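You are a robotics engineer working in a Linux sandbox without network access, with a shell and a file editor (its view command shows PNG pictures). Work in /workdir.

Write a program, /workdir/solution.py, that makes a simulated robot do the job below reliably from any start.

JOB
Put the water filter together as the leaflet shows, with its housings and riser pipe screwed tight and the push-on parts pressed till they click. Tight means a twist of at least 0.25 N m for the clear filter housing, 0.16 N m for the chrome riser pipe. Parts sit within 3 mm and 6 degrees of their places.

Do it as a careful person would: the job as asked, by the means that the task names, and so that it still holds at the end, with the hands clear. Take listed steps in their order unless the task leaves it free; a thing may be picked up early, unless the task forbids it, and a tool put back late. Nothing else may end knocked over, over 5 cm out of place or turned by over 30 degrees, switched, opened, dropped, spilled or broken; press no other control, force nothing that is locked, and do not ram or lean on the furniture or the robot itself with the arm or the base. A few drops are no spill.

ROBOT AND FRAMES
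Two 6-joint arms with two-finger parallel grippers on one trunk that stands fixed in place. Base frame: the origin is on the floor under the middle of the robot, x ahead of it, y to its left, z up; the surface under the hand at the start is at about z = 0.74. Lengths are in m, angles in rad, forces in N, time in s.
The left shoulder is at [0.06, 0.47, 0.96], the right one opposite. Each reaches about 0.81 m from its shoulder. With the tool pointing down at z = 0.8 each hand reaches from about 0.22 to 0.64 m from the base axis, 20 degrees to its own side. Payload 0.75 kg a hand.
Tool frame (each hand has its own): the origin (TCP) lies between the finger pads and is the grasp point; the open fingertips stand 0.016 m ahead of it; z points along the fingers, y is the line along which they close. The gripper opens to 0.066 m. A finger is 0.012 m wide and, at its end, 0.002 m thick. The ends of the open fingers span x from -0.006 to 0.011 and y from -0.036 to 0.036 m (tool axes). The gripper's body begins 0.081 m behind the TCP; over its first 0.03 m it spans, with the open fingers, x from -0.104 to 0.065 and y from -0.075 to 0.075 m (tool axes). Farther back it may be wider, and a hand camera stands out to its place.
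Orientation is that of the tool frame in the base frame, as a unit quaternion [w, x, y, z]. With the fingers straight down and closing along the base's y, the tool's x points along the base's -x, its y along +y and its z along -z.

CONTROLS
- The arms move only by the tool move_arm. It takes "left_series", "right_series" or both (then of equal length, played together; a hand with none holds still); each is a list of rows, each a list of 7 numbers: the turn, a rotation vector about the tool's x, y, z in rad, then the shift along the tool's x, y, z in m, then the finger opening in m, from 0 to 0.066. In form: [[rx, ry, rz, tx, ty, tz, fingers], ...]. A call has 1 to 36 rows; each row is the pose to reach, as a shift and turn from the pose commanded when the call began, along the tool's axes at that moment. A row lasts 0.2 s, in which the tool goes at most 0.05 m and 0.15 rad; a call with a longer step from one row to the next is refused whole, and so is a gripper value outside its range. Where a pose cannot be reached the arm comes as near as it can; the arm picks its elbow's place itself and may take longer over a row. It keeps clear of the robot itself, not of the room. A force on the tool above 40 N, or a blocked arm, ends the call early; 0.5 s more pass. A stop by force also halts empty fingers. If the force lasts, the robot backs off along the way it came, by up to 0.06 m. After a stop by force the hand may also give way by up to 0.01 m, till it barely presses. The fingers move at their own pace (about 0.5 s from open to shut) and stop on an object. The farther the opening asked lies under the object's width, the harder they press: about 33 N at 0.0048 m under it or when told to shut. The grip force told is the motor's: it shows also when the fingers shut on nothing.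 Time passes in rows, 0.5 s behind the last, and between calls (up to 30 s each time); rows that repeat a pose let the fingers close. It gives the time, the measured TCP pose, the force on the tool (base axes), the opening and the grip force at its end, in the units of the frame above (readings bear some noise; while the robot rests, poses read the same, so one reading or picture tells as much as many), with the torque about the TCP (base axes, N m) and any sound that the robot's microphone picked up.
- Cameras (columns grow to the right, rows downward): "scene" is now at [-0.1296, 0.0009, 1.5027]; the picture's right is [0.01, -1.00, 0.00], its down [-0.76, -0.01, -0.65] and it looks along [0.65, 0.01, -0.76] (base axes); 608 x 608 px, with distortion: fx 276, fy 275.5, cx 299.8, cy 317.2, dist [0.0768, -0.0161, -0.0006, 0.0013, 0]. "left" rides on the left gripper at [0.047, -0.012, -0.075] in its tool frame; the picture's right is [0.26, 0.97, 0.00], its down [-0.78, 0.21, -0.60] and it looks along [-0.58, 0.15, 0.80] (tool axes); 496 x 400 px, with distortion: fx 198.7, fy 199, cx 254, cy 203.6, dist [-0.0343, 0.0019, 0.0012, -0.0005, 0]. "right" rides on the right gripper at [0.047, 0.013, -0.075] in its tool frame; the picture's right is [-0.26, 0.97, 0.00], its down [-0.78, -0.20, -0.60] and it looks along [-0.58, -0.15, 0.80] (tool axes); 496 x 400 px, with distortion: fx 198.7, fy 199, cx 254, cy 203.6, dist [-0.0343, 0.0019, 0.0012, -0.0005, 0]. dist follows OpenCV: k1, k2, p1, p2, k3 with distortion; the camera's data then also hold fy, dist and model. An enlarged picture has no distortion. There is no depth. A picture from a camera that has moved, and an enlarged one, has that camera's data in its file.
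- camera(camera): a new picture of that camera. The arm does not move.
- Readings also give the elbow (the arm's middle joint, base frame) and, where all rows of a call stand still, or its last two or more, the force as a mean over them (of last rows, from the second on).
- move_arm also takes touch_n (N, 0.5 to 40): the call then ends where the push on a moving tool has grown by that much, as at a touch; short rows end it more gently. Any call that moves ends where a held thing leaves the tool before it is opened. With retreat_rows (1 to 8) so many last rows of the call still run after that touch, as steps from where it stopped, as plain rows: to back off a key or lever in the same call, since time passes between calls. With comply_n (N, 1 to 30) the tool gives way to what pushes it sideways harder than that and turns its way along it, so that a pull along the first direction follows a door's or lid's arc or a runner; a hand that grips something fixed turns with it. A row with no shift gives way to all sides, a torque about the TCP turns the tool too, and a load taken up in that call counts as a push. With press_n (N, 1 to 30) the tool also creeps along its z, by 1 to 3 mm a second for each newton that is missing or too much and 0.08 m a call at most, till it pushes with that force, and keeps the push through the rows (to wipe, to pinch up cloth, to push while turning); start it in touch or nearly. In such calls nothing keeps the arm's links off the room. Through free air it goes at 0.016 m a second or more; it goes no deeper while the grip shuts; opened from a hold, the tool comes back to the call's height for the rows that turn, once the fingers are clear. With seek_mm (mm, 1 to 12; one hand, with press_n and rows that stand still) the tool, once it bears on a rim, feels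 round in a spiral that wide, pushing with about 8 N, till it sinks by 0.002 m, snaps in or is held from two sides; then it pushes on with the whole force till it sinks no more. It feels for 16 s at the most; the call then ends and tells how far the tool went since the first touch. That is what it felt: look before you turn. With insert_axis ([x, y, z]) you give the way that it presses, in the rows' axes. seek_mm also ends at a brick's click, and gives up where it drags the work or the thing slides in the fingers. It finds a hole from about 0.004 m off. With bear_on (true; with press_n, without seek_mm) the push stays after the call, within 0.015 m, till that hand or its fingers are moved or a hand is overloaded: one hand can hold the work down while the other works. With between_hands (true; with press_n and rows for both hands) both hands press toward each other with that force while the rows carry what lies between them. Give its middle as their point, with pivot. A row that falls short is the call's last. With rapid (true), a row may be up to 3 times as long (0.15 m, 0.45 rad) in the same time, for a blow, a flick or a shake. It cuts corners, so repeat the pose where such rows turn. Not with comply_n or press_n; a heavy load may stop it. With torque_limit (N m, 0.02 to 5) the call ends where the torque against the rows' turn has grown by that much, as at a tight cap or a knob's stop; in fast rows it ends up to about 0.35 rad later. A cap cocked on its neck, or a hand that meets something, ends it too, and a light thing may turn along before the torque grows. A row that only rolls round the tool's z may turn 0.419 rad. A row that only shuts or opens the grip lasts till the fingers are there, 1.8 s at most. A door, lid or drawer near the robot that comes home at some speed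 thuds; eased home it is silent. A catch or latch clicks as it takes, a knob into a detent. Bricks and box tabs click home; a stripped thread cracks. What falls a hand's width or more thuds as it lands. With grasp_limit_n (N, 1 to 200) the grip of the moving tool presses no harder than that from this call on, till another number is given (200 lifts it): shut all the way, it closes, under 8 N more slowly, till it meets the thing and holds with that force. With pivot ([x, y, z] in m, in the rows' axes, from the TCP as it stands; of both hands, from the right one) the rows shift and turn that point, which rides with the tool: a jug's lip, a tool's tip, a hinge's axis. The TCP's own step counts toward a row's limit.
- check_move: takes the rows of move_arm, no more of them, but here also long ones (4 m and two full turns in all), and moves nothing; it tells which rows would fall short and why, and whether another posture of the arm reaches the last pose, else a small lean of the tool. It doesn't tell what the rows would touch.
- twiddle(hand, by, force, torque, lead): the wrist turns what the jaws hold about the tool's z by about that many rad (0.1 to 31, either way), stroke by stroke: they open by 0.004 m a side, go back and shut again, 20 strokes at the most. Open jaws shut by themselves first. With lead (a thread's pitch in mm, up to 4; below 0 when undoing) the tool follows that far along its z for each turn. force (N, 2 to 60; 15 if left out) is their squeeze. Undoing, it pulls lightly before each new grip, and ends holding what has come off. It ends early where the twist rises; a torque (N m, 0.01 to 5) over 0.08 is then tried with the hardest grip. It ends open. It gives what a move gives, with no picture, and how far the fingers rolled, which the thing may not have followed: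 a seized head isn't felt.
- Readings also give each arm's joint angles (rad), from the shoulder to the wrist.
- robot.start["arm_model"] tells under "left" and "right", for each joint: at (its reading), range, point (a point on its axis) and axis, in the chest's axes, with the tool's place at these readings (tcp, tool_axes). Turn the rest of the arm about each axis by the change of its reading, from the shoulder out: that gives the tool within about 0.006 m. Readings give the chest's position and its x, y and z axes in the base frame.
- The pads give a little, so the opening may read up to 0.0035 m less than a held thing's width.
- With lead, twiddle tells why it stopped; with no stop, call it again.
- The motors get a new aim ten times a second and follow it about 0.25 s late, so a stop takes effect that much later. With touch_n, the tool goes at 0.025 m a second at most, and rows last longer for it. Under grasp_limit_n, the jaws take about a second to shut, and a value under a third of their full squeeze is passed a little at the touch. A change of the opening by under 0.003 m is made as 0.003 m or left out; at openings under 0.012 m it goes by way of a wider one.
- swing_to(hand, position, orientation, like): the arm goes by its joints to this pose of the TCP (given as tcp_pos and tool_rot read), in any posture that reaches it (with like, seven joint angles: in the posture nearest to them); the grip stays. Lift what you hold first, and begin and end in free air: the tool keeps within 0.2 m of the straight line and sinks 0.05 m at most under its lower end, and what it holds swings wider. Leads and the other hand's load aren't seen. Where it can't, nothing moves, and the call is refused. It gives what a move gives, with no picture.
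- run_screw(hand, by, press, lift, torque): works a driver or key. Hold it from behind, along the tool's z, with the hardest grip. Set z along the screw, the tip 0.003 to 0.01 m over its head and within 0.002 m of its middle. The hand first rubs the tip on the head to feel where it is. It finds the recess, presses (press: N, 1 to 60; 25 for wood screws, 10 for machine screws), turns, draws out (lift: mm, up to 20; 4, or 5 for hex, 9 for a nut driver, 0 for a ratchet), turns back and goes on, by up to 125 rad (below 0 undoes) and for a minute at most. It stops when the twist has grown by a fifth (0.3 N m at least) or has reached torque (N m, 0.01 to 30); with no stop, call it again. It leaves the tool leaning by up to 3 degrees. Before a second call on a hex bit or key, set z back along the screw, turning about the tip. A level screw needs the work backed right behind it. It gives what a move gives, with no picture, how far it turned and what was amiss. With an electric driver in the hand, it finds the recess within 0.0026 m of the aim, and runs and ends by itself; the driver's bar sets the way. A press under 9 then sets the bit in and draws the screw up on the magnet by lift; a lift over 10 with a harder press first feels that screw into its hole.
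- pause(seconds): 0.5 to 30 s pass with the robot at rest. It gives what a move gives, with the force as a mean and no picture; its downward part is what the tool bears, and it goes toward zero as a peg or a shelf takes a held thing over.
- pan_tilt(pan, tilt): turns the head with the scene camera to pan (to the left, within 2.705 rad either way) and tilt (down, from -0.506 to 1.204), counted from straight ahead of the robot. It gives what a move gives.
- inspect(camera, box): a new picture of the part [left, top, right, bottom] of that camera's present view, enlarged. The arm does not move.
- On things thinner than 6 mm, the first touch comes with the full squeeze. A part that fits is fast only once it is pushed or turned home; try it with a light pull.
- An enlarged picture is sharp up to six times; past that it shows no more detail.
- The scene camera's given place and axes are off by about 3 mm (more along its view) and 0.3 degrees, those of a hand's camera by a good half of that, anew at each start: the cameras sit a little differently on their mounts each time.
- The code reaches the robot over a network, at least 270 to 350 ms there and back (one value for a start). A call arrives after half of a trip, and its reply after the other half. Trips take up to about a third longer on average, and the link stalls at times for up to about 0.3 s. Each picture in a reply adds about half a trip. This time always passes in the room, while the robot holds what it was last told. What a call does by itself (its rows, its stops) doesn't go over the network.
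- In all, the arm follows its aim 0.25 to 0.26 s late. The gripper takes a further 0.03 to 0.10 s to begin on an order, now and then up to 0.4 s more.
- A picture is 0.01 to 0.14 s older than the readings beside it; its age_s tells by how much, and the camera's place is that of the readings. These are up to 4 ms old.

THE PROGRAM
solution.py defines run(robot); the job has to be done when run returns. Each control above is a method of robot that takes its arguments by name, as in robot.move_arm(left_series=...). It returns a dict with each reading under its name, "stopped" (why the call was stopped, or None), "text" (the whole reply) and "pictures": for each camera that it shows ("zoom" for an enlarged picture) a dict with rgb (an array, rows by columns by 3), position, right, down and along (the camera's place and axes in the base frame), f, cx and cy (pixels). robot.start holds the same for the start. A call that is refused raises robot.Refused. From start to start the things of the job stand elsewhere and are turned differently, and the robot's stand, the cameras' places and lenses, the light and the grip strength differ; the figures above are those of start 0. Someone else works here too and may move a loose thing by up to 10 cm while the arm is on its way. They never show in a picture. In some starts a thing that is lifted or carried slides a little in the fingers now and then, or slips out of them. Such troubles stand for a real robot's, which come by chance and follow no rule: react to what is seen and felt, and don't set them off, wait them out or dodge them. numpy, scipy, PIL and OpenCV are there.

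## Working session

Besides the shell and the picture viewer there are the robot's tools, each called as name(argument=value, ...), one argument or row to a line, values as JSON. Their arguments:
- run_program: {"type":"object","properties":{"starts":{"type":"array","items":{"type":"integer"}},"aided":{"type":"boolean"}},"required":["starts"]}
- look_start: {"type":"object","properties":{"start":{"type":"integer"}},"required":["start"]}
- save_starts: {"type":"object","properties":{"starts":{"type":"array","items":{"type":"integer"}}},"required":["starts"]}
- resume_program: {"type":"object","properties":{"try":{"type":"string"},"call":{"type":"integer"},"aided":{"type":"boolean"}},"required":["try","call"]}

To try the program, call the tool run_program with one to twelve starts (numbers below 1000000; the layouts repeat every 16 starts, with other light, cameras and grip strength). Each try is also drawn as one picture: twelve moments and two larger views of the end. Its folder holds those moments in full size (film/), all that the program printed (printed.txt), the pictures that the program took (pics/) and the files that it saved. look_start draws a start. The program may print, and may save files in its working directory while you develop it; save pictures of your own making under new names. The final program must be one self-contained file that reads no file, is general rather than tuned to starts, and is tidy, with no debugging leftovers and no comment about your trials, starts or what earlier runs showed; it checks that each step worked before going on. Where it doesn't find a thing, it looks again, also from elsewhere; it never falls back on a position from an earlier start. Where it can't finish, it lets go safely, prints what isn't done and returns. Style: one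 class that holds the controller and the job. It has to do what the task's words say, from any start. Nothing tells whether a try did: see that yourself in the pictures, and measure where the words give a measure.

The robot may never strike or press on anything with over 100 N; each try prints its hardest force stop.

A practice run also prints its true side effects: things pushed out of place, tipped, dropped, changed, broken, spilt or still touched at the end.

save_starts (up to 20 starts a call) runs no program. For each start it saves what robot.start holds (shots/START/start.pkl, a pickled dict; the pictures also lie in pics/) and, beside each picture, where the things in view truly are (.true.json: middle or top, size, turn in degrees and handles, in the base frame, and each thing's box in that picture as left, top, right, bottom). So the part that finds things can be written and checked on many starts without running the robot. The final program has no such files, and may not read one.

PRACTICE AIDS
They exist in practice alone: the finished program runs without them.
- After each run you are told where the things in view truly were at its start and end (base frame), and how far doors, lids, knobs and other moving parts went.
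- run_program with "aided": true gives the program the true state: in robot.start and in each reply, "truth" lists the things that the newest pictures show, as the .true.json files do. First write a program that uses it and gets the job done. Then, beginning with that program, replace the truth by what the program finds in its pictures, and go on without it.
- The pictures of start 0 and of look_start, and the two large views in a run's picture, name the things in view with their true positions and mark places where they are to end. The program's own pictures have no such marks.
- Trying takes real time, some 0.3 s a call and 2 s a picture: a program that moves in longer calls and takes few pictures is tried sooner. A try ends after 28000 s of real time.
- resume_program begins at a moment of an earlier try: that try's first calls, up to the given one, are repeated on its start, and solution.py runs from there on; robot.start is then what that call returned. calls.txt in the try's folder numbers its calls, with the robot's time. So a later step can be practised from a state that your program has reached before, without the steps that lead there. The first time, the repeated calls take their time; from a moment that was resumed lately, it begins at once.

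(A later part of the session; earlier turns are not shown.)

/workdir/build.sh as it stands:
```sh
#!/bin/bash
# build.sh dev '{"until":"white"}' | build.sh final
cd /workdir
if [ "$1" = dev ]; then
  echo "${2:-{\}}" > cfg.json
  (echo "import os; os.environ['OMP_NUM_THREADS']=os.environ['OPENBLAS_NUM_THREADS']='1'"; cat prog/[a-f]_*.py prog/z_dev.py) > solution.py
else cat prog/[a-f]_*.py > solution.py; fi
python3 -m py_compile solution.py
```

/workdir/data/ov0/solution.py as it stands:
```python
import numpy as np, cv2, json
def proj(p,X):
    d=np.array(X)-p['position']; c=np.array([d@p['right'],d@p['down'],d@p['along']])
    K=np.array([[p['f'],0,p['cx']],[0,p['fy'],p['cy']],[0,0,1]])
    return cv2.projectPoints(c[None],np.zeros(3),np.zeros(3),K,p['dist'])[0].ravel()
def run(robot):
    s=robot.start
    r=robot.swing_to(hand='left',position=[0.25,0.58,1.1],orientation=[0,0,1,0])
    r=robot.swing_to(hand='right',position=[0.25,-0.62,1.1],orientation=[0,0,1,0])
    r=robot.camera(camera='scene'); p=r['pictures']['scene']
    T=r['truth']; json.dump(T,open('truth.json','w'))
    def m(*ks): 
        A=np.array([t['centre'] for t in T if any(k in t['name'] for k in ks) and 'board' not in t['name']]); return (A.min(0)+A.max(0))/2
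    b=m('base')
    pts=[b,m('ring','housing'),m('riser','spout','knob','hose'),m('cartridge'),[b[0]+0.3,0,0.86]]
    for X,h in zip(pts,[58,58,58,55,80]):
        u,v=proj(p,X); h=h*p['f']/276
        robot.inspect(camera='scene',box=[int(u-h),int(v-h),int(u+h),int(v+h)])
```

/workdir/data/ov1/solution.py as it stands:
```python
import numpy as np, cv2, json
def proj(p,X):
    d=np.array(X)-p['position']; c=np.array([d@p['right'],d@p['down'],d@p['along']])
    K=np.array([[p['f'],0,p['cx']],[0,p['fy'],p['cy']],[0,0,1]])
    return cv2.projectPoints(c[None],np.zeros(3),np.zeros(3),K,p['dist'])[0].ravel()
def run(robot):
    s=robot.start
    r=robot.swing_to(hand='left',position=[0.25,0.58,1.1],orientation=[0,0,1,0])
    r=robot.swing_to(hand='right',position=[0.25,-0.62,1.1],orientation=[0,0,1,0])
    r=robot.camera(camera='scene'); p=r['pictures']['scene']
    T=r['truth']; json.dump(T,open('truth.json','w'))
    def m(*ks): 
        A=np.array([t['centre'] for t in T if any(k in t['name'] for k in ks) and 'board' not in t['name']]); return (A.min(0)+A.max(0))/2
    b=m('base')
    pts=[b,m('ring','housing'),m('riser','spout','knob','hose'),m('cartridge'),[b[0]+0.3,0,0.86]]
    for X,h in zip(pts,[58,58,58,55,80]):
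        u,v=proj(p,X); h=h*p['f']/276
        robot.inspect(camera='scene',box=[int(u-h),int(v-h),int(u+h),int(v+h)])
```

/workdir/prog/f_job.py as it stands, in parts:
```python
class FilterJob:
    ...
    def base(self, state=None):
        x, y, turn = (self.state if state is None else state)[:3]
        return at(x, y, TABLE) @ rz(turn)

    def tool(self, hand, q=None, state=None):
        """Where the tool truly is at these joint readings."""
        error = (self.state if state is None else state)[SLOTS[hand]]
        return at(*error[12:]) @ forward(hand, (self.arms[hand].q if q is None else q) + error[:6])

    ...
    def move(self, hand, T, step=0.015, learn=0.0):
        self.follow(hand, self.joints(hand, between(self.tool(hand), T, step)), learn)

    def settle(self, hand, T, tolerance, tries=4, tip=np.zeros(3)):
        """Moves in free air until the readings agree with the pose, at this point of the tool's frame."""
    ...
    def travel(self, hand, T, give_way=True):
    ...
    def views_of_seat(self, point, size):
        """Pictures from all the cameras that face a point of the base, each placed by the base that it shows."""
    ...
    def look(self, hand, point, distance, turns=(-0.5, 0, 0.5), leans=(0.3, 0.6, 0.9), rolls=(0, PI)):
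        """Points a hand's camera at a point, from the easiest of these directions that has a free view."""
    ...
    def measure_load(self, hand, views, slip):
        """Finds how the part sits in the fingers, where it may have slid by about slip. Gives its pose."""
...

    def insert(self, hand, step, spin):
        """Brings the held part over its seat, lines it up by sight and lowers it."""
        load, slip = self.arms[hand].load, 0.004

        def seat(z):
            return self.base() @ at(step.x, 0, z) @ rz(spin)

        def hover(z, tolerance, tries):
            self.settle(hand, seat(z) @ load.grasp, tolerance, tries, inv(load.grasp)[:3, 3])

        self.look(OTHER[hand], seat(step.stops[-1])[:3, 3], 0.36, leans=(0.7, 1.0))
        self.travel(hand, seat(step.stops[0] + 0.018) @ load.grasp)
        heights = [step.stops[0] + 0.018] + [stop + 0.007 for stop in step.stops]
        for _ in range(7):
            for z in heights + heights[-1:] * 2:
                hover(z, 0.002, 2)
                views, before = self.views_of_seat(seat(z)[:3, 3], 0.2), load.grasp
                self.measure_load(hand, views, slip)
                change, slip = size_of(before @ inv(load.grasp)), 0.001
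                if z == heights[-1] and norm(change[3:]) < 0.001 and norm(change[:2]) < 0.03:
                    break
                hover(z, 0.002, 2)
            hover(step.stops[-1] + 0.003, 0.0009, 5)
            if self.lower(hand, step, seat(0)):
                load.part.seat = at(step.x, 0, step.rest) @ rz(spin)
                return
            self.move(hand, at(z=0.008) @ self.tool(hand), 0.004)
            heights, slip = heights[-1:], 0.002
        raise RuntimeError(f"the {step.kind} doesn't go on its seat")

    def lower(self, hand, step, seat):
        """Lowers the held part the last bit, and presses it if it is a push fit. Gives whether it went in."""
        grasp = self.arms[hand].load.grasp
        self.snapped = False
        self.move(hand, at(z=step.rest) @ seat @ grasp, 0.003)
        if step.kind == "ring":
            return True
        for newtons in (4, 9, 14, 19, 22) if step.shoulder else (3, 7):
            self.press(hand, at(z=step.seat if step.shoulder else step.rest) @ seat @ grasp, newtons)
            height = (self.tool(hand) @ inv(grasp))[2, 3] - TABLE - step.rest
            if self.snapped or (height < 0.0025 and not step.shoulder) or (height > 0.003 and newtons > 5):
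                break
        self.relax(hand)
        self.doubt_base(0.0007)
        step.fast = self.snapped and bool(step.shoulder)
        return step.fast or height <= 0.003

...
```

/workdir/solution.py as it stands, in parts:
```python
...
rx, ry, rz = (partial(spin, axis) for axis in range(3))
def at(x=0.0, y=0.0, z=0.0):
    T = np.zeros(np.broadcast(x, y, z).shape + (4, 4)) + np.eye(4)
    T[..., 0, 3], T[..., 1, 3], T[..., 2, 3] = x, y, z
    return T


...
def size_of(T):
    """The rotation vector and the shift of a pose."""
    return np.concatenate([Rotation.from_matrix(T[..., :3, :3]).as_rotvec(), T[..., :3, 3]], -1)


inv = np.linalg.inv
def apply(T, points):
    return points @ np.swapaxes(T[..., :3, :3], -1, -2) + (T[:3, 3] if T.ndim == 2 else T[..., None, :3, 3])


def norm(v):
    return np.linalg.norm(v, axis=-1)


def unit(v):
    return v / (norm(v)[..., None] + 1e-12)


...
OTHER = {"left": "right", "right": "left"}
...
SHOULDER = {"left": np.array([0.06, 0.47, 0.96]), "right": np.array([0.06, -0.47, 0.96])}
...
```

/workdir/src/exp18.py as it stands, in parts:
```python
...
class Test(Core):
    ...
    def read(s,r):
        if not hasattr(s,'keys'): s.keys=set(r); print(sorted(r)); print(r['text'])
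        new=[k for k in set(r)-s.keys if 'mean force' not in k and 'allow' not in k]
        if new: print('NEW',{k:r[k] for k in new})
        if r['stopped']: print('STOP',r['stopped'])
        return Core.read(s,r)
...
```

```bash
cd /workdir && cat prog/e_grasps.py; cat prog/z_dev.py | head -170
```

```text
# ---------------------------------------------------------------- grasps

STANDOFF, CRUISE = 0.065, 0.86
ROBOT_RELIEF = relief([])
AZIMUTHS = np.arange(24) * PI / 12
LEANS = (0, 0.2, 0.4, 0.6, 0.8, 1.0, 1.2, 1.4)

# Where a part can be held: height, width, and how much less good that is than the best hold.
CARTRIDGE_HOLDS = [(0.064, 0.0286, 0), (0.045, 0.0286, 0.4), (0.072, 0.0286, 0.8)]
HOLDS = {
    "ring": [(-0.001, 0.004, 0), (0.001, 0.004, 0.7), (0.003, 0.004, 1.2)],
    "white": CARTRIDGE_HOLDS, "black": CARTRIDGE_HOLDS, "green": CARTRIDGE_HOLDS,
    "housing": [(0.062, 0.0508, 0), (0.046, 0.0508, 0.4)],
    "connector": [(0.019, 0.018, 0), (0.022, 0.018, 0.3)],
    "riser": [(0.05, 0.015, 0), (0.066, 0.015, 0.3), (0.034, 0.015, 0.4)],
    "spout": [(0.007, 0.024, 0), (0.013, 0.024, 0), (0.019, 0.024, 0), (0.033, 0.007, 2)],
    "knob": [(0.009, 0.0256, 0)],
}


def hold(z, lean, roll, reach, y=0.0):
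    """The tool in a part's frame, when the part's axis passes between the pads, reach beyond the TCP."""
    return at(0, y, z) @ aim(0, lean, roll) @ at(-0.003, 0, -reach)


@lru_cache(maxsize=None)
def grasps(kind):
    """All the ways to hold a part, each at all azimuths: tool poses in its frame, widths and costs."""
    leans = {"ring": LEANS[1:6], "knob": np.arange(0, 3.1, 0.2)}.get(kind, LEANS)
    reaches = {"ring": (0.016,), "housing": (0.002,)}.get(kind, (0.005, 0.0085, 0.012))
    found = []
    for (z, width, cost), lean, roll, reach in product(HOLDS[kind], leans, (0, PI), reaches):
        poses = rz(AZIMUTHS) @ hold(z, lean, roll, reach, 0.0245 * (kind == "ring"))
        points = apply(inv(poses if kind == "spout" else poses[:1]), SHAPES[kind].hull)
        clash = (in_gripper(points, width + 0.003, 0) | in_gripper(points, width + PLAY, 0)).any(1)
        cost += 0.4 * lean + 12 * (reach - reaches[0]) + 1.2e4 * (reach - reaches[0]) ** 2
        if not clash.all():
            found.append((poses, width, np.where(clash, np.inf, np.full(len(poses), cost))))
    return [np.array(column) for column in zip(*found)]


def obstacles(things):
    """The map of heights, widened by several margins (mm)."""
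    heights = relief(things)
    return {margin: widened(heights, margin / 1000) for margin in (-2, 2, 6, 14, 28)}


def depth_in(heights, points):
    """How far the deepest of each set of points lies in the map."""
    return (heights[cells(points)] - points[..., 2]).max(-1)


def crowding(maps, hand, q, tools, widths):
    """How close the arm comes to other things in each of these poses; infinite where it would hit them."""
    body = np.concatenate([apply(tools, BODY), apply(links(hand, q)[1], FOREARM)], -2)
    cost = np.where(depth_in(maps[14], body) > -0.006, np.inf, 0.7 * (depth_in(maps[28], body) > -0.02))
    free = np.isfinite(cost)
    fingers = apply(tools[free], fingers_at(widths[free]))
    where = cells(fingers)
    depth = {margin: (maps[margin][where] - fingers[..., 2]).max(-1) for margin in (-2, 2, 6, 14)}
    cost[free] += (np.where(depth[-2] > 0.0015, np.inf, 0) + 0.4 * (depth[2] > -0.0015)
                   + np.clip((depth[2] - 0.001) * 1200, 0, 5) + np.clip((depth[6] - 0.002) * 200, 0, 1.2)
                   + np.clip((depth[14] - 0.003) * 50, 0, 0.4))
    return cost


def best_pair(kind, picks, places):
    """The best hand and grasp for a pick and a place, and how the part is spun about its axis at the place.

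    The spout alone isn't round, and stays as it is pressed on, so it is never spun.
    """
    poses, widths, costs = grasps(kind)
    spins = wrap(AZIMUTHS - AZIMUTHS[:, None])
    barred = np.where((kind == "spout") & (spins != 0), np.inf, 0)
    totals = {hand: (costs + picks[hand])[:, :, None] + places[hand][:, None] + barred for hand in picks if hand in places}
    hand = min(totals, key=lambda hand: totals[hand].min())
    k, before, after = np.unravel_index(totals[hand].argmin(), totals[hand].shape)
    return {"cost": totals[hand].min(), "hand": hand, "grasp": poses[k, before], "width": widths[k], "spin": spins[before, after]}


def best_stretch(costs, lengths):
    """The run of samples that best combines length and ease: (cost, first index, last index)."""
    options = [(costs[k:k + n + 1].max() + costs[k:k + n + 1].mean() + 14 / n, k, k + n)
               for n in lengths for k in range(len(costs) - n)]
    return min(options)


# ---------------------------------------------------------------- the job

def fitting(kind, x, stops, rest, seat, **ways):
    """A step. Heights of the part's foot over the table: where it meets things, where it rests, where it ends.

    reach is how far from a shoulder its seat may lie; behind is the same for a seat behind the housings.
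    """
    return SimpleNamespace(kind=kind, x=x, stops=stops, rest=rest, seat=seat,
                           **{"reach": 0.69, "behind": 0.69, "pitch": 0, "strokes": (), "shoulder": None, **ways})


def strokes(z, width, reach, angle, squeeze, tight=None):
    """Turning by a grip at this height; it ends after angle, or when the twist stays above tight (N m)."""
    return SimpleNamespace(z=z, width=width, reach=reach, angle=angle, squeeze=squeeze, tight=tight)


LEAFLET_STEPS = [
    [fitting("ring", x, (0.044,), 0.0475, 0.030) for x in BOSS_X],
    [fitting(colour, x, (0.048,), 0.030, 0.030) for colour, x in zip(("white", "black", "green"), BOSS_X)],
    [fitting("housing", x, (0.11, 0.044), 0.0425, 0.0335, reach=0.67, pitch=0.003,
             strokes=[strokes(0.06, 0.0508, 0.002, 17.8, 20), strokes(0.06, 0.0508, 0.002, 9, 26, 0.26)])
     for x in BOSS_X],
    [fitting("connector", SOCKET_X, (0.044,), 0.035, 0.0325, behind=0.5, shoulder=(0.028, 0.01))],
    [fitting("riser", STUD_X, (0.042,), 0.036, 0.030, reach=0.68, behind=0.44, pitch=0.0015,
             strokes=[strokes(0.062, 0.015, 0.003, 24, 20), strokes(0.01, 0.0276, 0.009, 9, 200, 0.18)])],
    [fitting("spout", STUD_X, (0.118,), 0.1085, 0.1065, shoulder=(0.0275, 0.007))],
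    [fitting("knob", STUD_X, (0.1435,), 0.135, 0.133, shoulder=(0.016, 0))],
]
PIVOT_X, BOSS_WIDTH = 0.145, 0.0426

# The unknowns: the base's place and turn, the scene camera's error, and for each arm the errors of its joints,
# of its camera's mount and of its shoulder's place.
SLOTS = {"scene": slice(3, 9), "left": slice(9, 24), "right": slice(24, 39)}
DOUBT = np.r_[10, 10, 30, 5, 5, 5, 3, 3, 5, [25, 10, 12, 45, 45, 45, 3, 3, 3, 1.5, 1.5, 2, 2, 2, 2] * 2] / 1000
DRIFT = np.r_[0.15, 0.15, 0.8, np.zeros(6), [0.3, 0.3, 0.3, 0.6, 0.6, 0.6, *np.zeros(9)] * 2] / 1000

# The scene camera's enlarged pictures of the table: middle and size. The last one fills the gaps.
TILES = [(0.405, y, 0.42) for y in (0.39, 0.13, -0.13, -0.39)] + [(0.72, y, 0.51) for y in (0.35, 0, -0.35)] + [(0.6, 0, 1.7)]
PLAUSIBLE, SURE = 1.3, 1.8
# The joints' friction blurs the twist: only a reading of so many times the mark shows that a thread is tight.
BEYOND_DOUBT = 1.35
MOST_MOVES, MOST_MISHAPS = 70, 16


# ================================================================ development only
import pickle, time, traceback, io, json, os
np.set_printoptions(precision=1, suppress=True, linewidth=200)
KEY = {'base': 'base', 'ring': 'ring', 'white s': 'white', 'black': 'black', 'green m': 'green', 'clear': 'housing', 'riser': 'riser',
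       'spout': 'spout', 'knob': 'knob', 'connector': 'connector'}
def tkind(t): return ([v for k, v in KEY.items() if k in t['name']] + [t['name']])[0]
NAMED = {**SHAPES, 'BASE': BASE, 'GB': GREEN_BOARD, 'BB': BEIGE_BOARD, 'LEAF': LEAFLET}
CFG = json.load(open('/workdir/cfg.json'))
LOG = open('log.txt', 'w', buffering=1)
DEV = SimpleNamespace(t=0, n=0, truth=[], pics=0, job=None, depth=0, views=[])
def log(*a): print('%4d %6.1f %s' % (DEV.n, DEV.t, ' ' * DEV.depth), *a, file=LOG)

class Proxy:
    def __init__(s, robot): s.r, s.start, s.Refused = robot, robot.start, robot.Refused
    def __getattr__(s, name):
        f = getattr(s.r, name)
        def call(**k):
            try: r = f(**k)
            except s.Refused as e:
                DEV.n += CFG.get('count_refused', 0); log('REFUSED', name, str(e)[:300]); raise
            DEV.n += 1; DEV.t = r.get('time_s', DEV.t)
            if r.get('truth'):
                new = r['truth']; DEV.truth = new + [t for t in DEV.truth if not any(t['name'] == a['name'] and (norm(np.subtract(t['centre'], a['centre'])) < .03 or tkind(t) not in ('ring', 'housing')) for a in new)]
            if r.get('heard'): log('HEARD', r['heard'])
            if r.get('stopped') or 'out of reach' in r['text']: log('STOP', name, r.get('stopped'), '|', ' '.join(l for l in r['text'].split('\n') if 'reach' in l or 'stop' in l)[:400])
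            return r
        return call

def vs_truth(kind, T, thing=None):
    thing = thing or SHAPES[kind]; c = apply(T, thing.centre); L = [t for t in DEV.truth if tkind(t) == kind]
    if not L: return 'no truth'
    t = min(L, key=lambda t: norm(t['centre'] - c)); B = [t for t in DEV.truth if tkind(t) == 'base']
    e = (DEV.job.base()[:3, 3] + .024 * UP - B[0]['centre']) if B else 0
    return 'd=%s%s tilt %d/%d' % ((c - t['centre'] - e) * 1000, '' if B else '(abs)', np.degrees(np.arccos(min(T[2, 2], 1))), t['tilt'])

def on_base(kind, P):
    B = [t for t in DEV.truth if tkind(t) == 'base']
    if not B: return ''
    T = at(*B[0]['centre'][:2], TABLE) @ rz(np.radians(B[0]['yaw']))
    L = [(apply(inv(T), np.array(t['centre'])), t) for t in DEV.truth if tkind(t) == kind]
    return ' '.join('%s t%d y%d' % (np.round(p * 1000), t['tilt'], np.degrees(wrap(np.radians(t['yaw'] - B[0]['yaw'])))) for p, t in L if norm(p[:2]) < .2 and abs(p[1]) < .07 and norm(t['centre'] - P[:3, 3]) < .06)

def overlay(tag, views, thing, T, size=360):
    ims = []
    for v in views:
        k = 2; im = cv2.resize(v.rgb, None, fx=k, fy=k, interpolation=cv2.INTER_CUBIC)
        for p in seen_edges(v, thing, T)[1][:, 1::2].reshape(-1, 2): cv2.circle(im, (int(round((p[0] + .5) * k - .5)), int(round((p[1] + .5) * k - .5))), 1, (255, 0, 255), -1)
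        c = apply(T, thing.centre); half = min(max(1.5 * thing.radius, .045) * scale_at(v, c) * k, 600); u = project(v, c) * k; s = size / 2 / half
        ims.append(cv2.warpAffine(cv2.GaussianBlur(im, (0, 0), max(.3, .35 / s)), np.array([[s, 0, size / 2 - s * u[0]], [0, s, size / 2 - s * u[1]]]), (size, size)))
    os.makedirs('ov', exist_ok=True); cv2.imwrite('ov/%04d_%s.jpg' % (DEV.n, tag), np.hstack(ims)[..., ::-1], [cv2.IMWRITE_JPEG_QUALITY, 88])

class P(pickle.Pickler):
    def persistent_id(s, o):
        if isinstance(o, SimpleNamespace):
            for k, v in NAMED.items():
                if v is o: return k
class U(pickle.Unpickler):
    def persistent_load(s, k): return NAMED[k]

_track, _locate, _large = track, locate, locate_large
def track(views, thing, T, prior):
    r = _track(views, thing, T, prior); DEV.fit, DEV.views = r, views
    name = ([k for k, v in NAMED.items() if v is thing] + ['BASE'])[0]
    if name != 'BASE' and CFG.get('ov', 1) or r.quality < .3: overlay(name, views, thing, r.pose)
    if name != 'BASE': log('track', name, ''.join(v.camera[0] for v in views), 'q%.2f n%d' % (r.quality, r.count), 'off', np.int32(r.offset[:3] * 1000), r.offset[3:] * 1000, vs_truth(name, r.pose), on_base(name, r.pose))
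    return r
def locate(views, paints, kind, seed, heights):
    r = _locate(views, paints, kind, seed, heights)
    log('locate', kind, ''.join(v.camera[0] for v in views), '%.2f' % r[0], '' if r[1] is None else vs_truth(kind, r[1]))
    if r[1] is not None: overlay('loc_' + kind, views, SHAPES[kind], r[1])
    return r
def locate_large(view, paints, thing, span):
    r = _large(view, paints, thing, span); log('large', ([k for k, v in NAMED.items() if v is thing] + ['BASE'])[0], '%.2f' % r[0], '' if r[1] is None else (r[1][:2, 3] * 1000, round(np.degrees(bearing(r[1][:3, 0])))))
    return r

def desc(G): return 'lean%.1f%s az%.1f z%.0f' % (np.arccos(np.clip(-G[2, 2], -1, 1)), 'u' if G[2, 0] > 0 else 'd', bearing(G[:3, 2]), G[2, 3] * 1000)

class Dev(FilterJob):
    def sight(s, view):
        b = s.state.copy(); ok = super().sight(view); f = DEV.fit
        if not ok or CFG.get('sight', 0) or norm(f.offset[3:]) > .002: log('sight', view.camera, ok, 'q%.2f n%d' % (f.quality, f.count), 'off', f.offset * 1000)
        return ok
    def calibrate(s, hand):
        super().calibrate(hand); log('cal', hand, s.state[SLOTS[hand]] * 1000, 'base', s.state[:3] * 1000, vs_truth('base', s.base(), SimpleNamespace(centre=.024 * UP)))
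    def next_plan(s, steps):
        t = time.process_time(); p = super().next_plan(steps)
        log('PLAN', p.part.kind, p.step.x, p.hand, '%.1f' % p.cost, desc(p.grasp), 'spin %.2f' % p.spin, 'rest' if p.rest is not None else '', '%.1fs' % (time.process_time() - t)); return p
    def plan_strokes(s, part, how):
        r = super().plan_strokes(part, how); log('strokes', r[0], desc(r[1]), '%.1f' % r[3]); return r
    def resync(s, hand):
        log('resync', hand, s.arms[hand].bias * 1000); super().resync(hand)
    def twist(s, hand):
        r = super().twist(hand); DEV.tw.append(round(r, 2)); return r
    def recover(s):
        DEV.mis = getattr(DEV, 'mis', 0) + 1
        if DEV.mis > CFG.get('mis', 99): raise KeyboardInterrupt
        super().recover()
    def turn(s, step, how, angle):
        DEV.tw = []; a = bearing(step.part.seat[:3, 0]); z = step.part.seat[2, 3]
        try: return super().turn(step, how, angle)
        finally: log('turned', step.kind, 'dz %.1f' % ((z - step.part.seat[2, 3]) * 1000), 'twist', *DEV.tw)
    def press(s, hand, T, newtons):
        super().press(hand, T, newtons); log('press', newtons, 'dz', (s.tool(hand)[:3, 3] - T[:3, 3]) * 1000, 'F', np.array(s.reading[hand + '_ft_force']), 'op', s.reading[hand + '_opening'])
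    def grip(s, hand, opening, squeeze=200):
        super().grip(hand, opening, squeeze)
        if opening == 0 and hasattr(DEV, 'tw'): DEV.tw.append('|%.2f|' % FilterJob.twist(s, hand))
        if opening == 0 and DEV.quiet < 2: log('grip', s.reading[hand + '_opening'], s.reading[hand + '_grip_force'])
        DEV.quiet += 1 - 2 * (opening > 0) * 0
    def settle(s, hand, T, tolerance, *a):
        super().settle(hand, T, tolerance, *a); m = (s.tool(hand) - T)[:3, 3]
        if norm(m) > 2 * tolerance: log('unsettled', m * 1000, 'tol', tolerance * 1000, 'q', np.round(s.arms[hand].q * 100), 'err', (s.arms[hand].q - s.joints(hand, T)) * 1000, 'bias', s.arms[hand].bias * 1000, 'lead', (s.arms[hand].command - s.arms[hand].q - slack(hand, s.arms[hand].q)[0]) * 1000)
    def close_in(s, hand, T):
        F, mv = [], s.move
        def move(*a, **k): mv(*a, **k); F.append(np.array(s.reading[hand + '_ft_force']))
        s.move = move
        try: super().close_in(hand, T)
        finally: del s.move
        log('closein', len(F), 'dFz', np.array(F)[1:, 2] - F[0][2], 'F', F[-1], 'miss', (inv(T) @ s.tool(hand))[:3, 3] * 1000)
    def creep(s, hand, rise):
        T, n = s.tool(hand), DEV.n; r = super().creep(hand, rise); log('creep', DEV.n - n, (s.tool(hand) - T)[:3, 3] * 1000, 'F', np.array(s.reading[hand + '_ft_force'])); return r
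    def advance(s, steps):
        os.makedirs('st', exist_ok=True); d = {k: v for k, v in vars(s).items() if k not in ('robot', 'assembly', 'prepare')}
        with open('st/%04d.pkl' % DEV.n, 'wb') as f: P(f).dump(d)
        log('=== ADVANCE', steps[0].kind, 'cpu %.0f' % time.process_time(), *[(t['centre'], t['yaw']) for t in DEV.truth if tkind(t) == 'base'])
        if steps[0].kind == CFG.get('until') or DEV.t > CFG.get('tmax', 1e9): raise KeyboardInterrupt
        super().advance(steps)
    def prepare(s):
        if CFG.get('resume'):
            d = U(open(CFG['resume'], 'rb')).load(); vars(s).update(d); DEV.n = int(os.path.basename(CFG['resume'])[:4]); s.note(s.robot.r.pause(seconds=.5)); DEV.n += 1
            s.assembly = shape(*BASE.pieces, *[moved(piece, part.seat) for part in s.built_in for piece in part.shape.pieces])
            for new, old in zip(sum(LEAFLET_STEPS, []), sum(s.steps, [])): vars(old).update({'turned': 0, 'fast': False, **vars(old), **vars(new)})
            for arm in s.arms.values(): vars(arm).update({"halted": False, "unlucky": [], "white": np.array([1.5, 1.5, 1.5]), **vars(arm)})
            for part in s.parts: vars(part).update({"missed": [], **vars(part)})
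            raise Resumed
        super().prepare()
class Resumed(Exception): pass

def traced(name):
    f = getattr(Dev, name)
    def g(s, *a, **k):
        log(name, *[x if isinstance(x, (str, int, float)) else getattr(x, 'kind', '') for x in a]); DEV.depth += 1; DEV.quiet = 0
        try: return f(s, *a, **k)
        except RuntimeError as e:
            if not getattr(e, 'told', 0): log('MISHAP', e); e.told = 1
            raise
        finally: DEV.depth -= 1
    setattr(Dev, name, g)
for name in 'rethread survey take put_down insert lower push_home turn seat_of secure drag recover review set_aside finish'.split():
    if hasattr(Dev, name): traced(name)

def run(robot):
    job = DEV.job = Dev.__new__(Dev) if CFG.get('resume') else Dev(Proxy(robot)); DEV.quiet = 0; job.robot = Proxy(robot); job.snapped = False
    try:
        if CFG.get('resume'):
            try: job.prepare()
            except Resumed: job.prepare = lambda: None
        if CFG.get('exp'): exec(open(CFG['exp']).read(), globals()); experiment(job)
        else: job.run()
    except KeyboardInterrupt: log('until')
    except Exception: log('CRASH', traceback.format_exc()); print(traceback.format_exc()[-600:])
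    import resource
    log('END cpu %.0f mem %d' % (time.process_time(), resource.getrusage(0).ru_maxrss / 1000), 'undone', [s.kind for s in sum(job.steps, []) if not s.done])
```

```bash
cd /workdir && cp -r prog bak/prog_055 && python - <<'E'
import re
p='prog/f_job.py'; s=open(p).read()
old=s[s.index("    def insert(self, hand, step, spin):"):s.index("    def lower(self, hand, step, seat):")]
new='''    def insert(self, hand, step, spin):
        """Brings the held part over its seat, lines it up by sight and lowers it."""
        load, slip = self.arms[hand].load, 0.004
        inward = unit((SHOULDER[hand] - apply(self.base(), np.array([step.x, 0, 0]))) * [1, 1, 0])

        def seat(z, lead=0.0):
            return at(*lead * inward) @ self.base() @ at(step.x, 0, z) @ rz(spin)

        def hover(z, tolerance, tries, lead=0.0):
            self.settle(hand, seat(z, lead) @ load.grasp, tolerance, tries, inv(load.grasp)[:3, 3])

        self.look(OTHER[hand], seat(step.stops[-1])[:3, 3], 0.36, leans=(0.7, 1.0))
        self.travel(hand, seat(step.stops[0] + 0.018) @ load.grasp)
        heights = [step.stops[0] + 0.018] + [stop + 0.007 for stop in step.stops]
        for lead in step.lead * np.resize([1, 1.7, 0], 7):
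            for z in heights + heights[-1:] * 2:
                hover(z, 0.002, 2)
                views, before = self.views_of_seat(seat(z)[:3, 3], 0.2), load.grasp
                self.measure_load(hand, views, slip)
                change, slip = size_of(before @ inv(load.grasp)), 0.001
                if z == heights[-1] and norm(change[3:]) < 0.001 and norm(change[:2]) < 0.03:
                    break
                hover(z, 0.002, 2)
            hover(step.stops[-1] + 0.003, 0.0009, 5, lead)
            if self.lower(hand, step, seat(0, lead)):
                load.part.seat = at(step.x, 0, step.rest) @ rz(spin)
                return
            self.move(hand, at(z=0.008) @ self.tool(hand), 0.004)
            heights, slip = heights[-1:], 0.002
        raise RuntimeError(f"the {step.kind} doesn't go on its seat")

'''
s=s.replace(old,new); open(p,'w').write(s)
p='prog/e_grasps.py'; s=open(p).read()
s=s.replace('''    reach is how far from a shoulder its seat may lie; behind is the same for a seat behind the housings.
    """
    return SimpleNamespace(kind=kind, x=x, stops=stops, rest=rest, seat=seat,
                           **{"reach": 0.69, "behind": 0.69, "pitch": 0, "strokes": (), "shoulder": None, **ways})''','''    reach is how far from a shoulder its seat may lie; behind is the same for a seat behind the housings.
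    lead is how far toward the shoulder a close fit is aimed, since the hand swings outward as it sinks.
    """
    return SimpleNamespace(kind=kind, x=x, stops=stops, rest=rest, seat=seat,
                           **{"reach": 0.69, "behind": 0.69, "lead": 0, "pitch": 0, "strokes": (), "shoulder": None, **ways})''')
s=s.replace('0.0325, behind=0.5, shoulder=(0.028, 0.01))','0.0325, behind=0.5, lead=0.001, shoulder=(0.028, 0.01))')
open(p,'w').write(s)
E
./build.sh final && awk 'length>130' solution.py; python -m pyflakes solution.py 2>&1 | head; grep -n "#" solution.py | grep -v -- "-----" ; diff <(cat bak/prog_055/[a-f]_*.py) solution.py; cp solution.py bak/solution_056.py
```

```text
python3.13: No module named pyflakes
199:# The gripper's body as boxes in the tool frame (mm): x from, x to, half width in y, z from, z to.
386:# In the order in which they are looked for: the plainest colours first.
653:# The ways in which each part can rest: its turn, over what range its heading matters, and how likely it is.
665:# Where each paint lies in (green - red, blue - green) / brightness, its spread there, and its range of brightness.
832:# Where a part can be held: height, width, and how much less good that is than the best hold.
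943:# The unknowns: the base's place and turn, the scene camera's error, and for each arm the errors of its joints,
944:# of its camera's mount and of its shoulder's place.
949:# The scene camera's enlarged pictures of the table: middle and size. The last one fills the gaps.
952:# The joints' friction blurs the twist: only a reading of so many times the mark shows that a thread is tight.
917a918
>     lead is how far toward the shoulder a close fit is aimed, since the hand swings outward as it sinks.
920c921
<                            **{"reach": 0.69, "behind": 0.69, "pitch": 0, "strokes": (), "shoulder": None, **ways})
---
>                            **{"reach": 0.69, "behind": 0.69, "lead": 0, "pitch": 0, "strokes": (), "shoulder": None, **ways})
934c935
<     [fitting("connector", SOCKET_X, (0.044,), 0.035, 0.0325, behind=0.5, shoulder=(0.028, 0.01))],
---
>     [fitting("connector", SOCKET_X, (0.044,), 0.035, 0.0325, behind=0.5, lead=0.001, shoulder=(0.028, 0.01))],
1513a1515
>         inward = unit((SHOULDER[hand] - apply(self.base(), np.array([step.x, 0, 0]))) * [1, 1, 0])
1515,1516c1517,1518
<         def seat(z):
<             return self.base() @ at(step.x, 0, z) @ rz(spin)
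---
>         def seat(z, lead=0.0):
>             return at(*lead * inward) @ self.base() @ at(step.x, 0, z) @ rz(spin)
1518,1519c1520,1521
<         def hover(z, tolerance, tries):
<             self.settle(hand, seat(z) @ load.grasp, tolerance, tries, inv(load.grasp)[:3, 3])
---
>         def hover(z, tolerance, tries, lead=0.0):
>             self.settle(hand, seat(z, lead) @ load.grasp, tolerance, tries, inv(load.grasp)[:3, 3])
1524c1526
<         for _ in range(7):
---
>         for lead in step.lead * np.resize([1, 1.7, 0], 7):
1533,1534c1535,1536
<             hover(step.stops[-1] + 0.003, 0.0009, 5)
<             if self.lower(hand, step, seat(0)):
---
>             hover(step.stops[-1] + 0.003, 0.0009, 5, lead)
>             if self.lower(hand, step, seat(0, lead)):
```

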